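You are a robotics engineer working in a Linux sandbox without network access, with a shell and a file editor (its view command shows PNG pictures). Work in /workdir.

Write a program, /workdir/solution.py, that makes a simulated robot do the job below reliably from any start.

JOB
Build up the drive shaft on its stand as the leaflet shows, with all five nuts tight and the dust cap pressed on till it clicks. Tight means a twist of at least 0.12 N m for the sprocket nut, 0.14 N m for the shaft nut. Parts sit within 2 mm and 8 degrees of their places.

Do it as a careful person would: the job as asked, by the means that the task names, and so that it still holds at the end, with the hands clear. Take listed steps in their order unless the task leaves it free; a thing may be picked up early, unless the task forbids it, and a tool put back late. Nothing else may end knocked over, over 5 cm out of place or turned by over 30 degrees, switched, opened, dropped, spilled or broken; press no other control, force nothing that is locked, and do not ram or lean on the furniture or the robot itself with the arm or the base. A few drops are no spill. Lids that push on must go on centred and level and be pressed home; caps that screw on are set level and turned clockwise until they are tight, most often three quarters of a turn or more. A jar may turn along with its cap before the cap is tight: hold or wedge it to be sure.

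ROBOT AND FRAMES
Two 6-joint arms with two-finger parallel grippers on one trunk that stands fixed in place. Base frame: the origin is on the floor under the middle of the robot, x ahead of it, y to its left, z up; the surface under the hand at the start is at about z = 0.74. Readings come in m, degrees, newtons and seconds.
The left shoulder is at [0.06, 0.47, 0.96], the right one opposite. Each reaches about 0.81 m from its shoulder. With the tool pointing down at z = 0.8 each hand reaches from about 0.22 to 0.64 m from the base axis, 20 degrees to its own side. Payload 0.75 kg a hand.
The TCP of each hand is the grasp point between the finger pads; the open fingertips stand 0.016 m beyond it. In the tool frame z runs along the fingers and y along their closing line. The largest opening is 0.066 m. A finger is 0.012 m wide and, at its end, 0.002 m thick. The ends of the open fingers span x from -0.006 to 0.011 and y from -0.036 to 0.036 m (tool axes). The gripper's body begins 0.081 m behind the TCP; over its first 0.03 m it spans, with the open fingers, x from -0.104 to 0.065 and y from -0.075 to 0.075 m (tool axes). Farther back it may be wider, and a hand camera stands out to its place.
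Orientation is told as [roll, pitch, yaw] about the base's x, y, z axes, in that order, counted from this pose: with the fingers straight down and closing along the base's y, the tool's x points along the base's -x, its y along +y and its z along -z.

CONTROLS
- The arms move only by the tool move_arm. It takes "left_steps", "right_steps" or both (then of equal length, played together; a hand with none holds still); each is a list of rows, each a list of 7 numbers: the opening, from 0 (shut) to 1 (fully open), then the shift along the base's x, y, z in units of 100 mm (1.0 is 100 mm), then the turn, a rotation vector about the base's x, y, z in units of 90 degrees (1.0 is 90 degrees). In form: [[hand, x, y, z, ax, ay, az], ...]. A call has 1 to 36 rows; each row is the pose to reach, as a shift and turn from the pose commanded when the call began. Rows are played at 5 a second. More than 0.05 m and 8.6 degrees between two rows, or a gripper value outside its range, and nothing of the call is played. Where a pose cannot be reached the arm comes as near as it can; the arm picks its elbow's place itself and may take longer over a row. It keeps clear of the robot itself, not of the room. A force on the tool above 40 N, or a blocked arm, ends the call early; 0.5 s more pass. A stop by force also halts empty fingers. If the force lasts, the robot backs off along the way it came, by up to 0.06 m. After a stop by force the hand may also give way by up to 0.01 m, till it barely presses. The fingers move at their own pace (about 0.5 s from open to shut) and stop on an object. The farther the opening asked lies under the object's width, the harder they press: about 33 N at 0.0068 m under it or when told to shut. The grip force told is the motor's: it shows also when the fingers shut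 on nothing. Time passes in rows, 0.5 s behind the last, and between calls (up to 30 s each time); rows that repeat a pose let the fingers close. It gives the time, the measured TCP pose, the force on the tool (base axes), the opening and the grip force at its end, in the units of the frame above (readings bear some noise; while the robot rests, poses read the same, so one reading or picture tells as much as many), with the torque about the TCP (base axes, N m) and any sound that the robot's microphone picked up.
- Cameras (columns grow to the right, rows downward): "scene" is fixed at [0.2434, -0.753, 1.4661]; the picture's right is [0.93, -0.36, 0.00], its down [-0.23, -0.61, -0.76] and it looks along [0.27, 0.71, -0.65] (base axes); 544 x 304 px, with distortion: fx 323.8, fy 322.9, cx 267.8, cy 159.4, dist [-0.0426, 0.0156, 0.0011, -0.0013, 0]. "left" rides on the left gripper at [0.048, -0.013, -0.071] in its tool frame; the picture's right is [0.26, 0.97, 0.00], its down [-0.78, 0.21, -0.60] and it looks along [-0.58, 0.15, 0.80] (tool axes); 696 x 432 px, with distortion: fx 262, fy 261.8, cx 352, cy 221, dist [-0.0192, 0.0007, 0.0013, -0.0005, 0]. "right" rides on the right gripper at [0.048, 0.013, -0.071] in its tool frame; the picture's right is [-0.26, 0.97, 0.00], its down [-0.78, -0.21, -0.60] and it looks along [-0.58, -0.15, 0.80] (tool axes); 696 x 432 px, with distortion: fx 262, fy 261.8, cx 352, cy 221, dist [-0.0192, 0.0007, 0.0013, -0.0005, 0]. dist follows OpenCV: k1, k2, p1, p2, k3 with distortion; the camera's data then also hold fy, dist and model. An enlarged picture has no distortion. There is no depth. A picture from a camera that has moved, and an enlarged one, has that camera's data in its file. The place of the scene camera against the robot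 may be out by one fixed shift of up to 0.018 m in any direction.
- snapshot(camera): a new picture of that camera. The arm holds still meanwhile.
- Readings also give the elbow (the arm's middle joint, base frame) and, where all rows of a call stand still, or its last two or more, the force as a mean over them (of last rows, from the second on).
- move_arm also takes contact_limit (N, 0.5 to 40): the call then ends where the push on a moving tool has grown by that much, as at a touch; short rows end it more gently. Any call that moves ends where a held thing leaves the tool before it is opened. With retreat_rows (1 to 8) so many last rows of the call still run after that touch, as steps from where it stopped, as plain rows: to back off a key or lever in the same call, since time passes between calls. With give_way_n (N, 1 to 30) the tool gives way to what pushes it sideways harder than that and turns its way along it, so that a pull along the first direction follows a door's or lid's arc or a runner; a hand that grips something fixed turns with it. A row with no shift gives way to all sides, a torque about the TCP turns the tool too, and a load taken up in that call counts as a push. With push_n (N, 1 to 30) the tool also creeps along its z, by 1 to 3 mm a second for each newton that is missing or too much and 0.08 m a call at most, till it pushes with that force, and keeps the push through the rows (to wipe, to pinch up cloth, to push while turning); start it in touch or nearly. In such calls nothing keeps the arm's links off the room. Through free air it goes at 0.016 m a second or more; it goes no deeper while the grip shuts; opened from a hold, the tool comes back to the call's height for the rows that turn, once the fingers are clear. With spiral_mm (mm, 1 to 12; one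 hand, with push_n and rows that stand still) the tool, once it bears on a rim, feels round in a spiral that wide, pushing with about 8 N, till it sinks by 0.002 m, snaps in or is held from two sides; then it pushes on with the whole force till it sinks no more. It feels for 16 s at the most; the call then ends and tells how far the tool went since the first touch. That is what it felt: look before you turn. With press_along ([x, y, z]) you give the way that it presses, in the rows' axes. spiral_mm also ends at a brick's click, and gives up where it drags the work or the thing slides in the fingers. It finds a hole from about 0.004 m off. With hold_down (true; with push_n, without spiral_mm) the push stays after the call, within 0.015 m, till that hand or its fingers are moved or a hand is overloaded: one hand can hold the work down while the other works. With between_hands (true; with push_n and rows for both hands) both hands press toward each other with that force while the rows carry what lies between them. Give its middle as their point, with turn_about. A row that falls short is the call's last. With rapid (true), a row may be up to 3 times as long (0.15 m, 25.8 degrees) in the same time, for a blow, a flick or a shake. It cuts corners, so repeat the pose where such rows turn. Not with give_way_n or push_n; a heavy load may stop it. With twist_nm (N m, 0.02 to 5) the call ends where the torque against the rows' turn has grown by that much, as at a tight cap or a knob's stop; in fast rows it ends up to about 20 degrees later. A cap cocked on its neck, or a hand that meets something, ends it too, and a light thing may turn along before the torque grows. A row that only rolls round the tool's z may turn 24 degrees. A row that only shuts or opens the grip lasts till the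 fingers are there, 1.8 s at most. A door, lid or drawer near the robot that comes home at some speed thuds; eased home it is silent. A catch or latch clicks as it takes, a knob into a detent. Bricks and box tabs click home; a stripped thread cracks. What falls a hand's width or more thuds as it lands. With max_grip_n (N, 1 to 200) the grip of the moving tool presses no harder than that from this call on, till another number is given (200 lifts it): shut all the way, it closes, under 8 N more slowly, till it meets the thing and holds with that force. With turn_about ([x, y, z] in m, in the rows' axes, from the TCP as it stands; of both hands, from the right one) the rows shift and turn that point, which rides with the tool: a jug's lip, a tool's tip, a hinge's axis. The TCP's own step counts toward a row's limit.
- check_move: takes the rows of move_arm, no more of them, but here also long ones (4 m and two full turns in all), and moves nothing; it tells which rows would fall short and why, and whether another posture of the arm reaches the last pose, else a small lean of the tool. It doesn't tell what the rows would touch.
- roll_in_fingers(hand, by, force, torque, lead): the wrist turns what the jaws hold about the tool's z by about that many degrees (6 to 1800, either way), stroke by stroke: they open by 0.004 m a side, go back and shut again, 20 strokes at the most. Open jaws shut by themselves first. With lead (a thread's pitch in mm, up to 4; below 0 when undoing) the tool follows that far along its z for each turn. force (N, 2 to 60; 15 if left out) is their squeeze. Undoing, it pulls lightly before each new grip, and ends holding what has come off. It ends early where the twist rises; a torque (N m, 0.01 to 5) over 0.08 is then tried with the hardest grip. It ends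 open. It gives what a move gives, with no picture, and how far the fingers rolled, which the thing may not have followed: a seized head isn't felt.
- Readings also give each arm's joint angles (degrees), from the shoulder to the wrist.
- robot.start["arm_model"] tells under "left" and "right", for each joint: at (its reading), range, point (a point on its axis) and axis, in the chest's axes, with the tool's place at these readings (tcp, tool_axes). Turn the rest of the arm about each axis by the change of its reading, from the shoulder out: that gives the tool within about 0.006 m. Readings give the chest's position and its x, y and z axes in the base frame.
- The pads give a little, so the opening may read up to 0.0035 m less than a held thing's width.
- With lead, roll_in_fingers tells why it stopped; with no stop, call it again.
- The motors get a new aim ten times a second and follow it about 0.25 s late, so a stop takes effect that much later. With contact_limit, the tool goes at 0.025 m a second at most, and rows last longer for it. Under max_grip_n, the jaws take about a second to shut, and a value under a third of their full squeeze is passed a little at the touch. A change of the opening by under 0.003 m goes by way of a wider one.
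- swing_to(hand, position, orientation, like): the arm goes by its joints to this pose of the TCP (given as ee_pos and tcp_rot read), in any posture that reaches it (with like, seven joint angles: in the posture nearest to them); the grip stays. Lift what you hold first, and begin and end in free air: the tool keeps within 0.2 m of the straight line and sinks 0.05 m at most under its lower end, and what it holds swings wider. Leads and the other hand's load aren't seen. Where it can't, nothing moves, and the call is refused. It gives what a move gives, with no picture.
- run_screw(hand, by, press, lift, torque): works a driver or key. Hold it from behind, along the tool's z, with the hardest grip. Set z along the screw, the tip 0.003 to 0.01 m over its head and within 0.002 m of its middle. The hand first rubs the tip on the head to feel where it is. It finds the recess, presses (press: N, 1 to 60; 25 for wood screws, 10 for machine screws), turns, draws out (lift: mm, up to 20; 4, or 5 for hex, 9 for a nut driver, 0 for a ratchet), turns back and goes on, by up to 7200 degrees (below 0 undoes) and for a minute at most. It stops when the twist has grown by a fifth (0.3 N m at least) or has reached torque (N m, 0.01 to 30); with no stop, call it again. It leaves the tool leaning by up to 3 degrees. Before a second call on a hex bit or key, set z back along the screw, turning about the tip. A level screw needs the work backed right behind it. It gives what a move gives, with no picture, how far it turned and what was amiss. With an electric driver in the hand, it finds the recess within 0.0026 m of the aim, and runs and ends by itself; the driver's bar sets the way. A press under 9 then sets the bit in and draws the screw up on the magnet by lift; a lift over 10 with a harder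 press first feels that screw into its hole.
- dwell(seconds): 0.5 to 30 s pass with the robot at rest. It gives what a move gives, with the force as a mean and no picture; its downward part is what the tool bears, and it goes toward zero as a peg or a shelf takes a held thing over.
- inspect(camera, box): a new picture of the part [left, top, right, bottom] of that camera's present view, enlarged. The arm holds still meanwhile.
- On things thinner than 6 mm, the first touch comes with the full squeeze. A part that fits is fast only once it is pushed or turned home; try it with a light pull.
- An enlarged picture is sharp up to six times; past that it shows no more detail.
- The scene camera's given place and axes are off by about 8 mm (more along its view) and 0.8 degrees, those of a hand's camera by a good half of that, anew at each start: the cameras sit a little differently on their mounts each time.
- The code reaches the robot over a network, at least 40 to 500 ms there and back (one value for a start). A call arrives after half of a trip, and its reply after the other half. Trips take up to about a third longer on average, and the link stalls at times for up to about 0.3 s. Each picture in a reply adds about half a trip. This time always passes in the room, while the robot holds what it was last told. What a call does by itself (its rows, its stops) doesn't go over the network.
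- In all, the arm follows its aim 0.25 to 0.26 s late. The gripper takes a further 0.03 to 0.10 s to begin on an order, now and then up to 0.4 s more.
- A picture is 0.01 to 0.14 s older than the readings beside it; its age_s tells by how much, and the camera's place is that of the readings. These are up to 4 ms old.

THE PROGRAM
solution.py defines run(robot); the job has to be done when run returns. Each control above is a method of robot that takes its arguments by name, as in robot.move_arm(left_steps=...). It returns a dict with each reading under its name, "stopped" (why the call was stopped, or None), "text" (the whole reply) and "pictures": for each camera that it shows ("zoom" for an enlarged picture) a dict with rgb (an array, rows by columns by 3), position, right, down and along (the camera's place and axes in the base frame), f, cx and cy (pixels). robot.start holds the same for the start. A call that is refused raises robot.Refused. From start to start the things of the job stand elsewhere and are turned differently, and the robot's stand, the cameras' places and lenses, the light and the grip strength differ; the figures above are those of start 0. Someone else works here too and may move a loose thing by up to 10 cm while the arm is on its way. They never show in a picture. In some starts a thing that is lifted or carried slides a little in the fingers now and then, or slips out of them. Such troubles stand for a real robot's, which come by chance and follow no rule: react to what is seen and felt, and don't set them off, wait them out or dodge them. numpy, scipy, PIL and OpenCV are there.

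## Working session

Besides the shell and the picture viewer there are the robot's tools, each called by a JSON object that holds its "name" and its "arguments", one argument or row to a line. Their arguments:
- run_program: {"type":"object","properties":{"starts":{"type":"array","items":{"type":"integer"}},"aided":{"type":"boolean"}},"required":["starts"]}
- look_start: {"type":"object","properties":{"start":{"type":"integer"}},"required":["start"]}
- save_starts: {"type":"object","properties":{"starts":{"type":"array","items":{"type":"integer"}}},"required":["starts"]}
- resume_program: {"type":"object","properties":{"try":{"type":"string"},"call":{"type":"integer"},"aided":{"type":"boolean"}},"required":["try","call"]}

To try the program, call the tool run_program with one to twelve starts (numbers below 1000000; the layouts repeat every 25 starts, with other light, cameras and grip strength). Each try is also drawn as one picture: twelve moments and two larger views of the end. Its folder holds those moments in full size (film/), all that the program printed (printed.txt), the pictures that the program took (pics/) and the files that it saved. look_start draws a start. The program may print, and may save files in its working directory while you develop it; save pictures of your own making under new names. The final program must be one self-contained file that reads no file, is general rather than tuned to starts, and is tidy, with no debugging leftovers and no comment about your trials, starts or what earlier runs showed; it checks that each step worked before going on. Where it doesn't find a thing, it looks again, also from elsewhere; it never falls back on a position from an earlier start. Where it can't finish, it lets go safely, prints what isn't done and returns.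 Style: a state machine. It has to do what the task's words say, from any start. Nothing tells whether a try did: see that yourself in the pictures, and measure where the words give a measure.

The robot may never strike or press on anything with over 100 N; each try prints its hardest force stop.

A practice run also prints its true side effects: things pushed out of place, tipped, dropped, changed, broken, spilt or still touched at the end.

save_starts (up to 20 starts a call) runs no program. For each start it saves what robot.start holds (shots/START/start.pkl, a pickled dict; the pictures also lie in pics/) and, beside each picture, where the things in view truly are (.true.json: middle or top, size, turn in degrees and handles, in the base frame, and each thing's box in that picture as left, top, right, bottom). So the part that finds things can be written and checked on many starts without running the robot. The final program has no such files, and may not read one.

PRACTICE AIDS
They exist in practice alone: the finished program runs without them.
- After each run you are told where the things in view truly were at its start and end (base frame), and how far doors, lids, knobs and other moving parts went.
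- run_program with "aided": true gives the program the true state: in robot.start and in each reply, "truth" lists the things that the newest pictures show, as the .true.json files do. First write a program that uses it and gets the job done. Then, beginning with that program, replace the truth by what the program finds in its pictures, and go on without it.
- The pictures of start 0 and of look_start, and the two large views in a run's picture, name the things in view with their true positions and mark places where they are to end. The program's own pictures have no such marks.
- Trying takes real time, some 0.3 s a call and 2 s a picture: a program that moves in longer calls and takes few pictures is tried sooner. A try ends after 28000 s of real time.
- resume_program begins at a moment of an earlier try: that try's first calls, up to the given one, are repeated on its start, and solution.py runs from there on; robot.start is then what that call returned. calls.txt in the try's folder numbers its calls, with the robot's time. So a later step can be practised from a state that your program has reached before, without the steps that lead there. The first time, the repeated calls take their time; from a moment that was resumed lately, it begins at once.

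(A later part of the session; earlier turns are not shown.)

View /tmp/m.png

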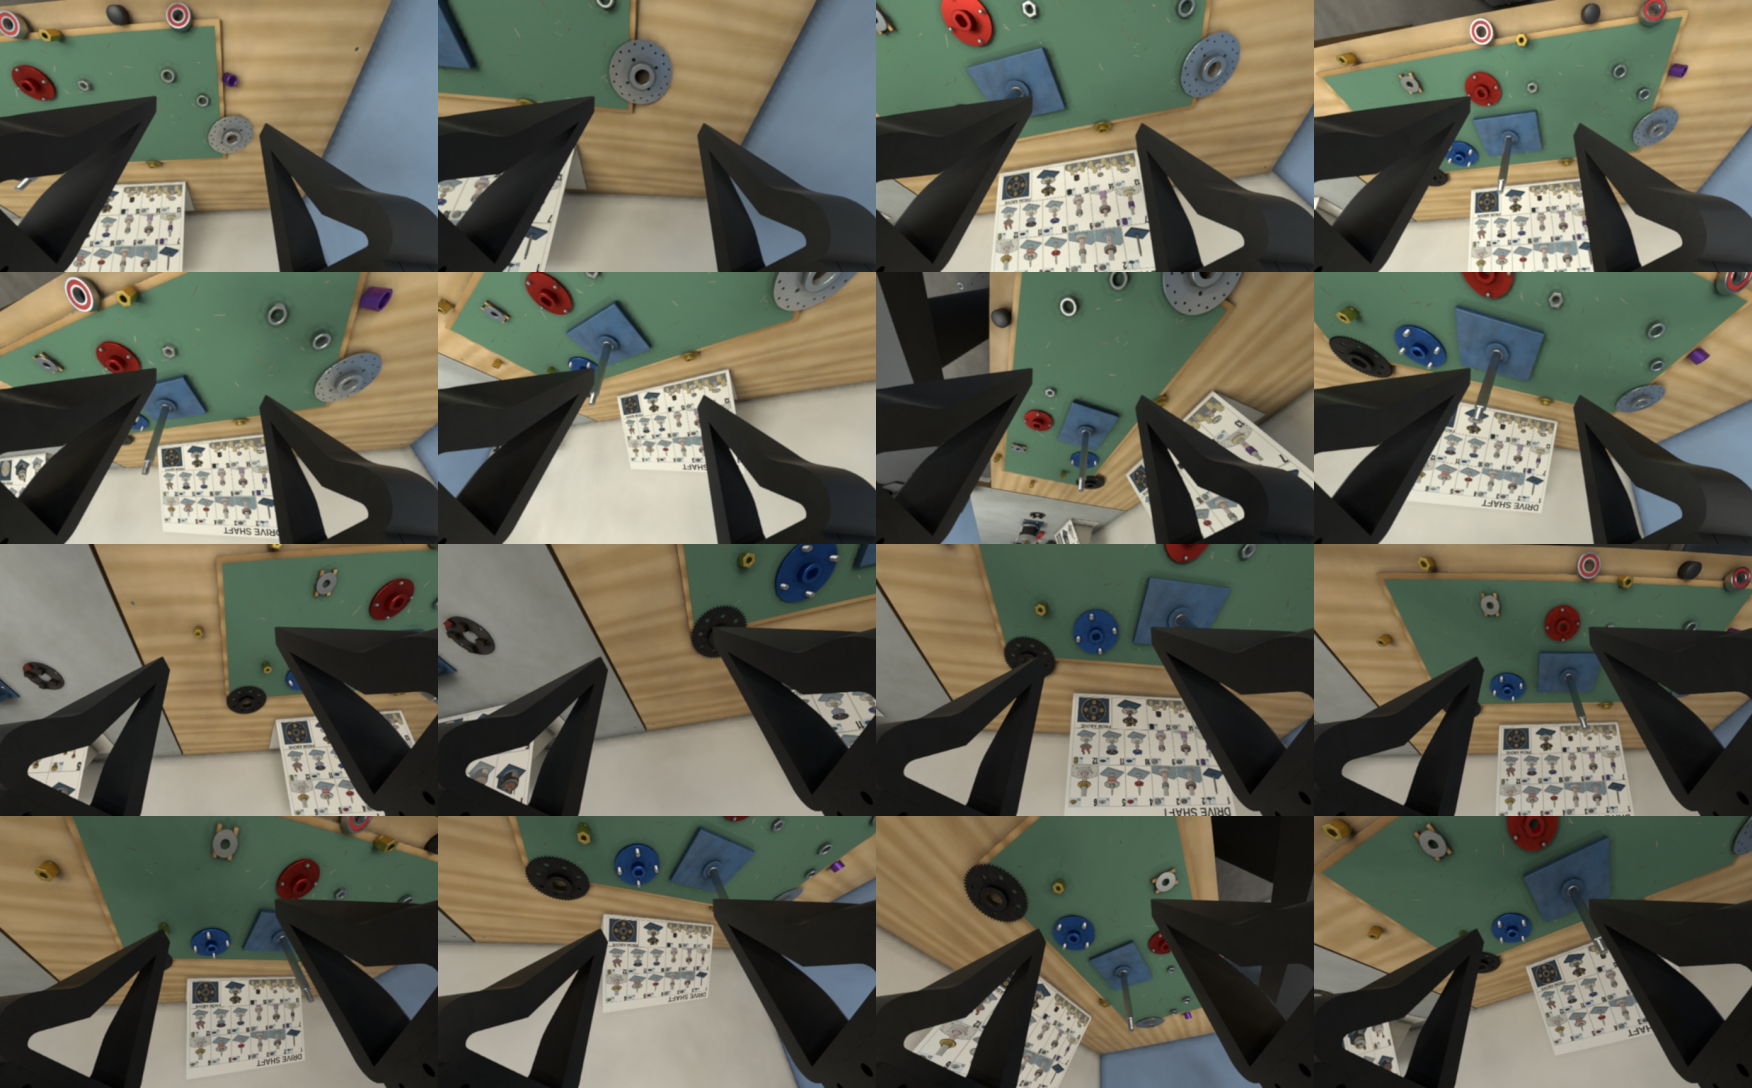

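```bash
cd /workdir && ls . src dev runs && wc -l src/*
```

```text
.:
__pycache__
dev
mont.py
pics
runs
shots
solution.py
src
start0

dev:
base0.py
calib.py
crop.py
gcal.py
mk.sh
plot.py
tools.py
x1.py
x2.py
x3.py
x4.py

runs:
002_start1
003_start1
004_start1
005_start1
006_start1
007_start1
008_start1
008_start3
008_start6
009_start1
009_start6
010_start1
011_start1
012_start0
012_start3
013_start0
014_start1

src:
a_geom.py
b_model.py
c_parts.py
d_fit.py
e_kin.py
f_arm.py
   99 src/a_geom.py
  163 src/b_model.py
  126 src/c_parts.py
  218 src/d_fit.py
  101 src/e_kin.py
  210 src/f_arm.py
  917 total
```

```bash
cd /workdir && cat src/a_geom.py src/b_model.py src/c_parts.py
```

```text
import itertools
import math

import cv2
import numpy as np
from scipy import ndimage
from scipy.spatial import ConvexHull
from scipy.spatial.transform import Rotation

MM = 0.001
DEG = math.pi / 180
UP = np.array([0.0, 0.0, 1.0])


# ----------------------------------------------------------------------------
# Geometry: poses are 4 x 4 matrices, lengths in metres, angles in radians
# ----------------------------------------------------------------------------

def pose(R=None, p=(0, 0, 0)):
    T = np.eye(4)
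    if R is not None:
        T[:3, :3] = R
    T[:3, 3] = p
    return T


def inv(T):
    return pose(T[:3, :3].T, -T[:3, :3].T @ T[:3, 3])


def carry(T, points):
    return np.asarray(points) @ T[:3, :3].T + T[:3, 3]


def turn(vector):
    return cv2.Rodrigues(np.array(vector, float))[0]


def turn_vector(R):
    return Rotation.from_matrix(R).as_rotvec()


def turn_z(angle):
    return turn([0, 0, angle])


def unit(v):
    return v / np.maximum(np.linalg.norm(v, axis=-1, keepdims=True), 1e-12)


def norm(v):
    return float(np.linalg.norm(v))


def wrap(angle, period=2 * math.pi):
    return (angle + period / 2) % period - period / 2


def angle_between(a, b):
    return math.atan2(norm(np.cross(a, b)), float(np.dot(a, b)))


def swing(a, b):
    """The least rotation that takes direction a to direction b."""
    axis = np.cross(a, b)
    if norm(axis) < 1e-9:
        axis = np.cross(a, [0.6, 0.8, 0.0])
    return turn(unit(axis) * angle_between(a, b))


def heading(v):
    return math.atan2(v[1], v[0])


def along(azimuth):
    return np.array([math.cos(azimuth), math.sin(azimuth), 0.0])


def nudged(T, step):
    """T shifted by step[:3] and turned about its own origin by step[3:] (outer axes)."""
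    return pose(turn(step[3:]) @ T[:3, :3], T[:3, 3] + step[:3])


def shifted(T, shift):
    return pose(T[:3, :3], T[:3, 3] + shift)


def difference(T, origin):
    """The step that nudges origin into T."""
    return np.r_[T[:3, 3] - origin[:3, 3], turn_vector(T[:3, :3] @ origin[:3, :3].T)]


def turned_about(T, point, vector):
    R = turn(vector)
    return pose(R @ T[:3, :3], point + R @ (T[:3, 3] - point))


def skew(v):
    return np.array([[0, -v[2], v[1]], [v[2], 0, -v[0]], [-v[1], v[0], 0]])


# ----------------------------------------------------------------------------
# Shape models: the edges a camera can see and the solids that hide them
# ----------------------------------------------------------------------------

class Convex:
    """Half-spaces n.x <= d (rows n, d), cut by an upright cylinder (x, y, radius) if one is given."""

    def __init__(self, planes=(), drum=None):
        self.planes = np.array(planes, float).reshape(-1, 4)
        self.drum = drum

    def span(self, start, ray, margin):
        """Where each line start + s * ray enters and leaves the body grown by margin."""
        enter, leave = np.full(len(start), -1e9), np.full(len(start), 1e9)
        if len(self.planes):
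            room = self.planes[:, 3] + margin - start @ self.planes[:, :3].T
            rate = ray @ self.planes[:, :3].T
            rate[np.abs(rate) < 1e-12] = 1e-12
            enter = np.where(rate < 0, room / rate, -1e9).max(1)
            leave = np.where(rate > 0, room / rate, 1e9).min(1)
        if self.drum is not None:
            offset = start[:, :2] - self.drum[:2]
            a = (ray[:, :2] ** 2).sum(1) + 1e-14
            b = (offset * ray[:, :2]).sum(1)
            square = b * b - a * ((offset ** 2).sum(1) - (self.drum[2] + margin) ** 2)
            root = np.sqrt(np.maximum(square, 0))
            enter = np.where(square > 0, np.maximum(enter, (-b - root) / a), 1e9)
            leave = np.minimum(leave, (-b + root) / a)
        return enter, leave


class Outline:
    """A convex cross-section in mm: a circle, a polygon given by its flats, or a circle with flats."""

    def __init__(self, radius=None, flats=(), at=(0, 0)):
        self.radius, self.flats, self.at = radius, list(flats), np.array(at, float)

    def grown(self, by):
        radius = None if self.radius is None else self.radius + by
        return Outline(radius, [(a, d + by) for a, d in self.flats], self.at)

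    def corners(self):
        if self.radius is not None:
            spread = [(a, math.acos(d / self.radius)) for a, d in self.flats]
            return np.array([self.radius * along(a + s * w)[:2] for a, w in spread for s in (-1, 1)]
                            ).reshape(-1, 2) + self.at
        pairs = zip(self.flats, self.flats[1:] + self.flats[:1])
        return np.array([np.linalg.solve([along(a)[:2], along(b)[:2]], [d, e])
                         for (a, d), (b, e) in pairs]) + self.at

    def arc_at(self, angles):
        """Which of these directions lead to the round part of the outline."""
        keep = np.ones(np.shape(angles), bool)
        for a, d in self.flats:
            keep &= self.radius * np.cos(angles - a) < d
        return keep

    def convex(self, low=None, high=None):
        planes = [[*along(a), (d + along(a)[:2] @ self.at) * MM] for a, d in self.flats]
        if low is not None:
            planes += [[0, 0, -1, -low * MM], [0, 0, 1, high * MM]]
        return Convex(planes, None if self.radius is None else np.r_[self.at, self.radius] * MM)


def hexagon(across_flats):
    return Outline(flats=[(k * math.pi / 3, across_flats / 2) for k in range(6)])


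def two_flats(diameter, across_flats):
    return Outline(diameter / 2, [(0, across_flats / 2), (math.pi, across_flats / 2)])


def rectangle(x, y):
    return Outline(flats=[(k * math.pi / 2, (x, y)[k % 2] / 2) for k in range(4)])


class Shape:
    """Built in mm about an upright z axis; kept in metres."""

    def __init__(self, spacing=1.8):
        self.spacing = spacing
        self.points, self.tangents = np.zeros((0, 3)), np.zeros((0, 3))
        self.walls, self.solids = [], []

    def add(self, points, tangents):
        self.points = np.vstack([self.points, np.asarray(points) * MM])
        self.tangents = np.vstack([self.tangents, unit(np.asarray(tangents, float))])

    def line(self, a, b, count=None):
        a, b = np.array(a, float), np.array(b, float)
        count = count or int(np.clip(norm(b - a) / self.spacing, 2, 24))
        self.add(a + np.outer((np.arange(count) + 0.5) / count, b - a), np.tile(b - a, (count, 1)))

    def rim(self, outline, z):
        corners = [[*c, z] for c in outline.corners()]
        if outline.radius is None:
            sides = zip(corners, corners[1:] + corners[:1])
        else:
            sides = zip(corners[::2], corners[1::2])
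            count = int(np.clip(2 * math.pi * outline.radius / self.spacing, 10, 60))
            a = (np.arange(count) + 0.5) * 2 * math.pi / count
            a = a[outline.arc_at(a)]
            ring = outline.at + outline.radius * np.c_[np.cos(a), np.sin(a)]
            self.add(np.c_[ring, np.full(len(a), z)], np.c_[-np.sin(a), np.cos(a), 0 * a])
        for a, b in sides:
            self.line(a, b)

    def wall(self, outline, low, high):
        for corner in outline.corners():
            self.line([*corner, low], [*corner, high])
        if outline.radius is not None:
            count = int(np.clip((high - low) / self.spacing, 2, 24))
            self.walls.append((outline, low + (high - low) * (np.arange(count) + 0.5) / count))

    def solid(self, outline, low, high, bore=None):
        self.solids.append((outline.convex(low, high), bore and bore.convex()))

    def block(self, outline, low, high, bore=None, bevel=0.0, under=0.0):
        """An upright prism with its top and bottom outer edges bevelled; the bore's rims are not added."""
        self.wall(outline, low + under, high - bevel)
        self.solid(outline, low + under, high - bevel, bore)
        self.rim(outline, high - bevel)
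        self.rim(outline, low + under)
        if bevel:
            self.rim(outline.grown(-bevel), high)
            self.solid(outline.grown(-bevel), high - bevel, high, bore)
        if under:
            self.rim(outline.grown(-under), low)
            self.solid(outline.grown(-under), low, low + under, bore)

    def mouth(self, bore, z, sink=0.0):
        """The rims where a bore opens at height z; sink is its countersink, below zero at a bottom face."""
        self.rim(bore.grown(abs(sink)), z)
        if sink:
            self.rim(bore, z - sink)

    def edges(self, eye):
        """Edge points and their directions, with the round walls' silhouettes as seen from eye."""
        points, tangents = [self.points], [self.tangents]
        for outline, heights in self.walls:
            offset = eye[:2] / MM - outline.at
            spread = math.acos(min(outline.radius / max(norm(offset), 1e-6), 1))
            for a in heading(offset) + np.array([-spread, spread]):
                if spread > 0 and outline.arc_at(a):
                    side = outline.at + outline.radius * along(a)[:2]
                    points.append(np.c_[np.tile(side, (len(heights), 1)), heights] * MM)
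                    tangents.append(np.tile(UP, (len(heights), 1)))
        return np.vstack(points), np.vstack(tangents)

    def hides(self, points, eye, margin=-0.08 * MM):
        hidden = np.zeros(len(points), bool)
        ray = eye - points
        for body, bore in self.solids:
            enter, leave = body.span(points, ray, margin)
            enter, leave = np.maximum(enter, 0), np.minimum(leave, 1)
            hit = leave > enter
            if bore is not None and hit.any():
                first, last = bore.span(points, ray, -margin)
                hit &= (first > enter) | (last < leave)
            hidden |= hit
        return hidden


# ----------------------------------------------------------------------------
# The parts of the drive shaft (mm; each stands on z = 0, its axis along z)
# ----------------------------------------------------------------------------

def ring_shape(radius, height, bore, bevel, sink, spacing=1.8):
    shape, hole = Shape(spacing), Outline(bore)
    shape.block(Outline(radius), 0, height, hole, bevel, bevel)
    shape.mouth(hole, height, sink)
    shape.mouth(hole, 0, -sink)
    return shape


def bearing_shape():
    shape = ring_shape(20, 12, 8.8, 0.5, 0.6, 2.5)
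    for radius, z in itertools.product((11.5, 17.1), (0, 12)):
        shape.rim(Outline(radius), z)
    shape.rim(Outline(16.4), 11.6)
    return shape


def clamp_shape():
    shape, hole = Shape(2.2), Outline(9.0)
    shape.block(Outline(22), 0, 3, hole)
    shape.block(Outline(12.8), 3, 12, hole)
    shape.mouth(hole, 12, 0.8)
    shape.mouth(hole, 0)
    return shape


def around(radius, count, first=0.0):
    return [radius * along(first + 2 * math.pi * k / count)[:2] for k in range(count)]


def hub_shape(radius, pin_circle, pin_radius, pin_top, pin_bevel):
    shape, hole = Shape(2.2), two_flats(17.4, 14.5)
    shape.block(Outline(radius), 0, 7, hole, 0.5, 0.5)
    shape.block(Outline(14), 7, 22, hole, 1.0)
    shape.mouth(hole, 22)
    shape.mouth(hole, 0)
    for at in around(pin_circle, 4):
        shape.block(Outline(pin_radius, at=at), 7, pin_top, None, pin_bevel)
    return shape


def wheel_shape(holes, bevel):
    shape, hole = Shape(2.8), Outline(14.3)
    shape.block(Outline(23), 3, 15, hole, bevel)
    shape.mouth(hole, 15, bevel)
    shape.mouth(hole, 0)
    for radius, at in holes:
        shape.rim(Outline(radius, at=at), 3)
    return shape


def disc_shape():
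    vents = around(47.1, 12) + around(54.2, 12, 15 * DEG)
    shape = wheel_shape([(3.45, at) for at in around(31, 4)] + [(2.15, at) for at in vents], 0.55)
    shape.block(Outline(60), 0, 3, Outline(14.3))
    return shape


def sprocket_shape():
    shape = wheel_shape([(4.45, at) for at in around(38, 4) + around(41, 4, 45 * DEG)], 0.0)
    shape.solid(Outline(55), 0, 3, Outline(14.3))
    pitch = 2 * math.pi / 56
    for gap, side in itertools.product(np.arange(56) * pitch, (-1, 1)):
        shape.line(54.9 * along(gap + side * 0.11 * pitch) + 3 * UP,
                   58.6 * along(gap + side * 0.44 * pitch) + 3 * UP, 1)
    return shape


def nut_shape(across_flats, height, bore, collar=0.0):
    shape, hole = Shape(1.5), Outline(bore)
    shape.block(hexagon(across_flats), collar, height, hole)
    if collar:
        shape.block(Outline(9), 0, collar, hole)
    shape.mouth(hole, height)
    shape.mouth(hole, 0)
    return shape


def cap_shape():
    shape = Shape(1.5)
    shape.block(Outline(14), 0, 22, None, 1.5)
    return shape


def plate_shape():
    shape = Shape(3.0)
    shape.block(rectangle(120, 150), 0, 12, None, 1.2)
    shape.block(Outline(22), 12, 19.5, None, 0.6)
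    shape.block(Outline(11.5), 19.5, 23.5, None, 0.8)
    return shape


def shaft_shape():
    shape, bar, thread = Shape(1.5), two_flats(17, 14), Outline(5.9)
    shape.wall(bar, 24, 120)
    shape.wall(bar, 120, 148)
    shape.solid(bar, 23.5, 148)
    shape.rim(bar, 148)
    shape.rim(bar.grown(-1.7), 150)
    shape.solid(bar.grown(-1.7), 148, 150)
    shape.wall(thread, 150, 170)
    shape.solid(thread, 150, 170)
    shape.rim(Outline(4.9), 171.3)
    shape.solid(Outline(4.9), 170, 171.3)
    return shape


def finger_shape(side):
    """A wedge that ends at z = 0, its gripping edge on y = 0."""
    shape, mirror = Shape(), np.array([1, side, 1])
    tip = np.array([[5, -0.12, 0], [-5, -0.12, 0], [5, 1.54, 0], [-5, 1.54, 0]]) * mirror
    back = np.array([[12.5, 3.93, -40], [-19.6, 3.93, -40], [12.7, 19.2, -40], [-19.6, 19.2, -40]]) * mirror
    shape.line(tip[0], tip[1], 8)
    shape.line(tip[0], tip[2], 2)
    for k in range(3):
        shape.line(tip[k], back[k], 20)
    for x in (2.9, -9.6):
        shape.line(np.array([-1.3, 1.67, -17.7]) * mirror, np.array([x, 3.93, -40]) * mirror, 8)
    faces = ConvexHull(np.vstack([tip, tip + 1.9 * (back - tip)]) * MM).equations
    shape.solids.append((Convex(np.unique(faces.round(7), axis=0) * [1, 1, 1, -1]), None))
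    return shape
```

```bash
cd /workdir && cat src/d_fit.py src/e_kin.py
```

```text
# ----------------------------------------------------------------------------
# Pictures, and fitting shapes to the edges in them
# ----------------------------------------------------------------------------

class Frame:
    """A pose to be fitted, with what is known of it beforehand (shift and turn, outer axes)."""

    def __init__(self, T, shift=0.0, tilt=0.0, spin=None, height=None):
        self.T, self.prior = T.copy(), T.copy()
        spread = np.array([shift, shift, shift if height is None else height,
                           tilt, tilt, tilt if spin is None else spin])
        self.free = bool(spread.any())
        self.weight = np.diag(1 / np.maximum(spread, 1e-6) ** 2)
        self.covariance = np.diag(spread ** 2)


class Body:
    """A shape that rides on a frame. One that is not matched only hides others, by its margin."""

    def __init__(self, shape, frame, offset=None, matched=True, margin=-0.08 * MM):
        self.shape, self.frame, self.matched, self.margin = shape, frame, matched, margin
        self.offset = np.eye(4) if offset is None else offset

    @property
    def T(self):
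        return self.frame.T @ self.offset


class View:
    """A picture whose camera (axes right, down, along) rides on a frame."""

    def __init__(self, picture, frame, offset=None):
        self.rgb = np.ascontiguousarray(picture["rgb"])
        self.frame = frame
        self.offset = np.eye(4) if offset is None else offset
        self.f = np.array([picture["f"], picture.get("fy", picture["f"])], float)
        self.centre = np.array([picture["cx"], picture["cy"]], float)
        self.dist = np.array(picture.get("dist", np.zeros(5)), float)
        self.size = np.array(self.rgb.shape[1::-1])
        self.tensors = {}

    @property
    def T(self):
        return self.frame.T @ self.offset

    def distortion(self, xy):
        k1, k2, p1, p2, k3 = self.dist
        x, y = xy[..., 0], xy[..., 1]
        r2 = np.minimum(x * x + y * y, 4)
        bend = r2 * (k1 + r2 * (k2 + r2 * k3))
        return np.stack([x * bend + 2 * p1 * x * y + p2 * (r2 + 2 * x * x),
                         y * bend + 2 * p2 * x * y + p1 * (r2 + 2 * y * y)], -1)

    def project(self, points):
        local = carry(inv(self.T), points)
        xy = local[..., :2] / np.maximum(local[..., 2:], 1e-3)
        if self.dist.any():
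            xy = xy + self.distortion(xy)
        return xy * self.f + self.centre

    def rays(self, pixels):
        seen = xy = (np.asarray(pixels, float) - self.centre) / self.f
        for _ in range(4):
            xy = seen - self.distortion(xy)
        return unit(np.concatenate([xy, np.ones_like(xy[..., :1])], -1)) @ self.T[:3, :3].T

    def on_level(self, pixels, height):
        rays, eye = self.rays(pixels), self.T[:3, 3]
        return eye + rays * (height - eye[2]) / np.minimum(rays[..., 2:], -1e-3)

    def inside(self, pixels, border=3):
        return ((pixels > border) & (pixels < self.size - 1 - border)).all(-1)

    def scale_at(self, point):
        """Pixels to the metre at this point."""
        return self.f[0] / max(carry(inv(self.T), point)[2], 0.02)

    def sample(self, image, pixels):
        grid = np.asarray(pixels, np.float32).reshape(len(pixels), -1, 2)
        return cv2.remap(image, grid, None, cv2.INTER_LINEAR, borderMode=cv2.BORDER_REPLICATE)

    def tensor(self, blur):
        """Products of the colour gradients (xx, xy, yy), in units of the picture's grain."""
        if blur not in self.tensors:
            image = cv2.GaussianBlur(np.log(self.rgb.astype(np.float32) + 30), (0, 0), blur)
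            gx, gy = (cv2.Scharr(image, cv2.CV_32F, *order, scale=blur / 32) for order in ((1, 0), (0, 1)))
            tensor = np.dstack([(gx * gx).sum(2), (gx * gy).sum(2), (gy * gy).sum(2)])
            grain = np.percentile((tensor[..., 0] + tensor[..., 2])[::4, ::4], 40)
            self.tensors[blur] = tensor / (4 * grain + 0.008 ** 2)
        return self.tensors[blur]

    def edge_strength(self, pixels, normals, blur):
        """How strong an edge runs across each normal; pixels is (points, samples, 2)."""
        xx, xy, yy = np.moveaxis(self.sample(self.tensor(blur), pixels), -1, 0)
        nx, ny = normals[:, :1], normals[:, 1:]
        across = nx * nx * xx + 2 * nx * ny * xy + ny * ny * yy
        return np.sqrt(np.maximum(across - 4 * (xx + yy - across), 0))


def visible_edges(view, body, bodies):
    """A body's edge points that the view can see: points, pixels, picture normals, gradients."""
    camera, T = view.T, body.T
    eye = camera[:3, 3]
    points, tangents = body.shape.edges(carry(inv(T), eye))
    points, tangents = carry(T, points), tangents @ T[:3, :3].T
    keep = view.inside(view.project(points)) & ((points - eye) @ camera[:3, 2] > 0.02)
    keep &= np.abs((unit(points - eye) * tangents).sum(1)) < 0.98
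    for other in bodies:
        if keep.any():
            back = inv(other.T)
            keep[keep] = ~other.shape.hides(carry(back, points[keep]), carry(back, eye), other.margin)
    points, tangents = points[keep], tangents[keep]
    pixels = view.project(points)
    run = unit(view.project(points + 1e-4 * tangents) - pixels)
    normals = np.c_[-run[:, 1], run[:, 0]]
    local = carry(inv(camera), points)
    scaled = normals * view.f
    gradient = np.c_[scaled, -(scaled * local[:, :2]).sum(1) / local[:, 2]] / local[:, 2:]
    return points, pixels, normals, gradient @ camera[:3, :3].T


def edges_across(view, pixels, normals, reach, count=5):
    """The strongest edges within reach pixels along each normal: their offsets and strengths (0 to 1)."""
    blur = 0.8 if reach < 9 else 1.3 if reach < 25 else 2.2
    stride = 0.5 if reach < 9 else 1.0
    steps = np.arange(-math.ceil(reach) - 1, math.ceil(reach) + 1.1, stride)
    grid = pixels[:, None] + normals[:, None] * steps[None, :, None]
    profile = view.edge_strength(grid, normals, blur) * view.inside(grid, 1)
    before, here, after = profile[:, :-2], profile[:, 1:-1], profile[:, 2:]
    peaks = np.where((here > before) & (here >= after), here, 0)
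    places = steps[1:-1] + stride * 0.5 * (before - after) / np.minimum(before - 2 * here + after, -1e-6)
    best = np.argsort(-peaks, 1)[:, :count]
    strength = np.take_along_axis(peaks, best, 1)
    return np.take_along_axis(places, best, 1), strength ** 2 / (strength ** 2 + 3 * strength + 2)


def pose_jacobian(points, gradient, frame):
    return np.c_[gradient, np.cross(points - frame.T[:3, 3], gradient)]


def fit(views, bodies, reaches, ties=()):
    """Moves the free frames till the bodies' edges lie on the pictures' edges.

    One round is made for each reach (how far to search, in metres at the body). A tie
    (frame, other, relative pose, spreads) holds two frames softly together.
    """
    frames = list({id(x.frame): x.frame for x in [*views, *bodies] if x.frame.free}.values())
    slot = {id(frame): slice(6 * k, 6 * k + 6) for k, frame in enumerate(frames)}
    size = 6 * len(frames)
    for reach in reaches:
        rows = []
        for view, body in itertools.product(views, bodies):
            if not body.matched or not (body.frame.free or view.frame.free) or body.frame is view.frame:
                continue
            points, pixels, normals, gradient = visible_edges(view, body, bodies)
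            if len(points) == 0:
                continue
            scale = view.scale_at(points.mean(0))
            span = float(np.clip(reach * scale, 2.5, 70))
            J = np.zeros((len(points), size))
            for frame, sign in ((body.frame, 1), (view.frame, -1)):
                if frame.free:
                    J[:, slot[id(frame)]] += sign * pose_jacobian(points, gradient, frame)
            floor = max(0.6, 0.07 * MM * scale)
            rows.append((J, *edges_across(view, pixels, normals, span),
                         np.tile([span, floor], (len(points), 1))))
        if not rows:
            return
        J, places, strength, widths = (np.vstack(column) for column in zip(*rows))
        prior, pull = prior_terms(frames, slot, ties)
        step = np.zeros(size)
        for share in np.geomspace(0.45, 0.16, 7):
            width = np.maximum(widths[:, :1] * share, widths[:, 1:])
            match = strength * np.exp(-0.5 * ((places - (J @ step)[:, None]) / width) ** 2)
            match /= (match.sum(1, keepdims=True) + 0.12) * (2.0 * width) ** 2
            information = prior + J.T @ (J * match.sum(1, keepdims=True))
            step = np.linalg.solve(information, pull + J.T @ (match * places).sum(1))
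        covariance = np.linalg.inv(information)
        for frame in frames:
            where = slot[id(frame)]
            frame.T, frame.covariance = nudged(frame.T, step[where]), covariance[where, where]


def prior_terms(frames, slot, ties):
    size = 6 * len(frames)
    prior, pull = np.zeros((size, size)), np.zeros(size)
    for frame in frames:
        where = slot[id(frame)]
        prior[where, where] = frame.weight
        pull[where] = frame.weight @ difference(frame.prior, frame.T)
    for frame, other, relative, spread in ties:
        wanted = other.T @ relative
        axes = np.kron(np.eye(2), other.T[:3, :3].T)
        J = np.zeros((6, size))
        if frame.free:
            J[:, slot[id(frame)]] = np.eye(6)
        if other.free:
            J[:, slot[id(other)]] = -np.eye(6)
            J[:3, slot[id(other)]][:, 3:] = skew(wanted[:3, 3] - other.T[:3, 3])
        J = axes @ J / np.asarray(spread)[:, None]
        prior += J.T @ J
        pull += J.T @ (axes @ difference(wanted, frame.T) / spread)
    return prior, pull


def agreement(views, body, bodies, tolerance=0.2 * MM):
    """How well a body's visible edges are borne out (0 to 1), and how many points say so."""
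    marks = [np.zeros(0)]
    for view in views:
        points, pixels, normals, _ = visible_edges(view, body, bodies)
        if len(points):
            width = max(0.9, tolerance * view.scale_at(points.mean(0)))
            places, strength = edges_across(view, pixels, normals, min(3 * width, 8.9))
            marks.append((strength * np.exp(-0.5 * (places / width) ** 2)).max(1))
    marks = np.concatenate(marks)
    return float(marks.sum() / (len(marks) + 5)), len(marks)


# ----------------------------------------------------------------------------
# Arm kinematics. A hand's frame lies between its fingertips, with the tool's axes
# ----------------------------------------------------------------------------

SIDES = {"left": 1, "right": -1}
UPPER_ARM, FOREARM, WRIST, ELBOW_SET = 0.3059, 0.3, 0.1997, 11.25 * DEG
LOWEST = np.array([-175, -104, 13, -175, -105, -175]) * DEG
HIGHEST = np.array([175, 70, 178, 175, 126, 175]) * DEG
TCP_TO_HAND = pose(None, [0.0034, 0, 0.018])
TOOL_DOWN = np.diag([-1.0, 1.0, -1.0])


def shoulder(hand):
    return np.array([0.06, 0.47 * SIDES[hand], 0.96])


def turn_y(angle):
    return turn([0, angle, 0])


def chain(hand, q):
    """The hand's pose at these joint angles, and a point on each joint's axis with its direction."""
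    waist = turn_z(q[0])
    forearm = waist @ turn_y(q[1] + q[2])
    rolled = forearm @ turn_z(q[3])
    R = rolled @ turn_y(q[4]) @ turn_z(q[5])
    base = shoulder(hand)
    elbow = base + UPPER_ARM * (waist @ turn_y(q[1] + ELBOW_SET))[:, 2]
    wrist = elbow + FOREARM * forearm[:, 2]
    points = np.array([base, base, elbow, wrist, wrist, wrist])
    axes = np.array([UP, waist[:, 1], waist[:, 1], forearm[:, 2], rolled[:, 1], R[:, 2]])
    return pose(R, wrist + WRIST * R[:, 2]) @ TCP_TO_HAND, points, axes


def jacobian(hand, q):
    T, points, axes = chain(hand, q)
    return np.vstack([np.cross(axes, T[:3, 3] - points).T, axes.T])


def solve_joints(hand, T, near=None):
    """Joint angles that put the hand at T, the nearest to near; None where there are none."""
    T = T @ inv(TCP_TO_HAND)
    wrist = T[:3, 3] - WRIST * T[:3, 2] - shoulder(hand)
    bend = (wrist @ wrist - UPPER_ARM ** 2 - FOREARM ** 2) / (2 * UPPER_ARM * FOREARM)
    if abs(bend) >= 1:
        return None
    bend = math.acos(bend)
    lean = math.atan2(norm(wrist[:2]), wrist[2])
    lean -= math.atan2(FOREARM * math.sin(bend), UPPER_ARM + FOREARM * math.cos(bend))
    R = (turn_z(heading(wrist)) @ turn_y(lean + bend)).T @ T[:3, :3]
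    arm = [heading(wrist), lean - ELBOW_SET, bend + ELBOW_SET]
    options = [np.array(arm + [heading(s * R[:2, 2]), s * angle_between(R[:, 2], UP),
                               heading(s * R[2, :2] * [-1, 1])]) for s in (1, -1)]
    options = [q for q in options if (q > LOWEST).all() and (q < HIGHEST).all()]
    near = np.zeros(6) if near is None else near
    return min(options, key=lambda q: norm((q - near)[3:] * [2, 1, 1]), default=None)


def read_joints(reply, hand):
    side = -SIDES[hand]
    return np.delete(reply[hand + "_joint angles"], 2) * DEG * [side, 1, 1, side, 1, side]


def read_hand(reply, hand):
    R = Rotation.from_euler("xyz", reply[hand + "_tcp_rot"], degrees=True).as_matrix()
    return pose(R @ TOOL_DOWN, reply[hand + "_ee_pos"]) @ TCP_TO_HAND


def read_camera(picture):
    u, _, v = np.linalg.svd(np.array([picture["right"], picture["down"], picture["along"]], float).T)
    return pose(u @ v, picture["position"])


def nominal_mount(hand):
    """The pose of the hand's camera in the hand's frame, as the robot tells it."""
    side = SIDES[hand]
    right, ahead = np.array([0.256 * side, 0.9667, 0]), np.array([-0.577, 0.1527 * side, 0.8024])
    return inv(TCP_TO_HAND) @ read_camera({"position": [0.048, -0.0129 * side, -0.0704],
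                                           "right": right, "down": np.cross(ahead, right), "along": ahead})


class ArmModel:
    """Where a hand truly is at given readings: errors of the joints' zeros, the base and the tool."""

    SPREAD = np.r_[np.array([1.5, 1.0, 1.0, 3.5, 1.7, 4.0]) * DEG,
                   [2 * MM] * 3, [0.2 * DEG] * 3, [1.5 * MM] * 3, [0.35 * DEG] * 3]

    def __init__(self, hand, errors=np.zeros(18)):
        self.hand, self.errors, self.zeros = hand, errors, errors[:6]
        self.base = shifted(turned_about(np.eye(4), shoulder(hand), errors[9:12]), errors[6:9])
        self.tool = nudged(np.eye(4), errors[12:])

    def hand_at(self, q):
        return self.base @ chain(self.hand, q + self.zeros)[0] @ self.tool

    def joints_for(self, T, near=None):
        near = None if near is None else near + self.zeros
        q = solve_joints(self.hand, inv(self.base) @ T @ inv(self.tool), near)
        return None if q is None else q - self.zeros
```

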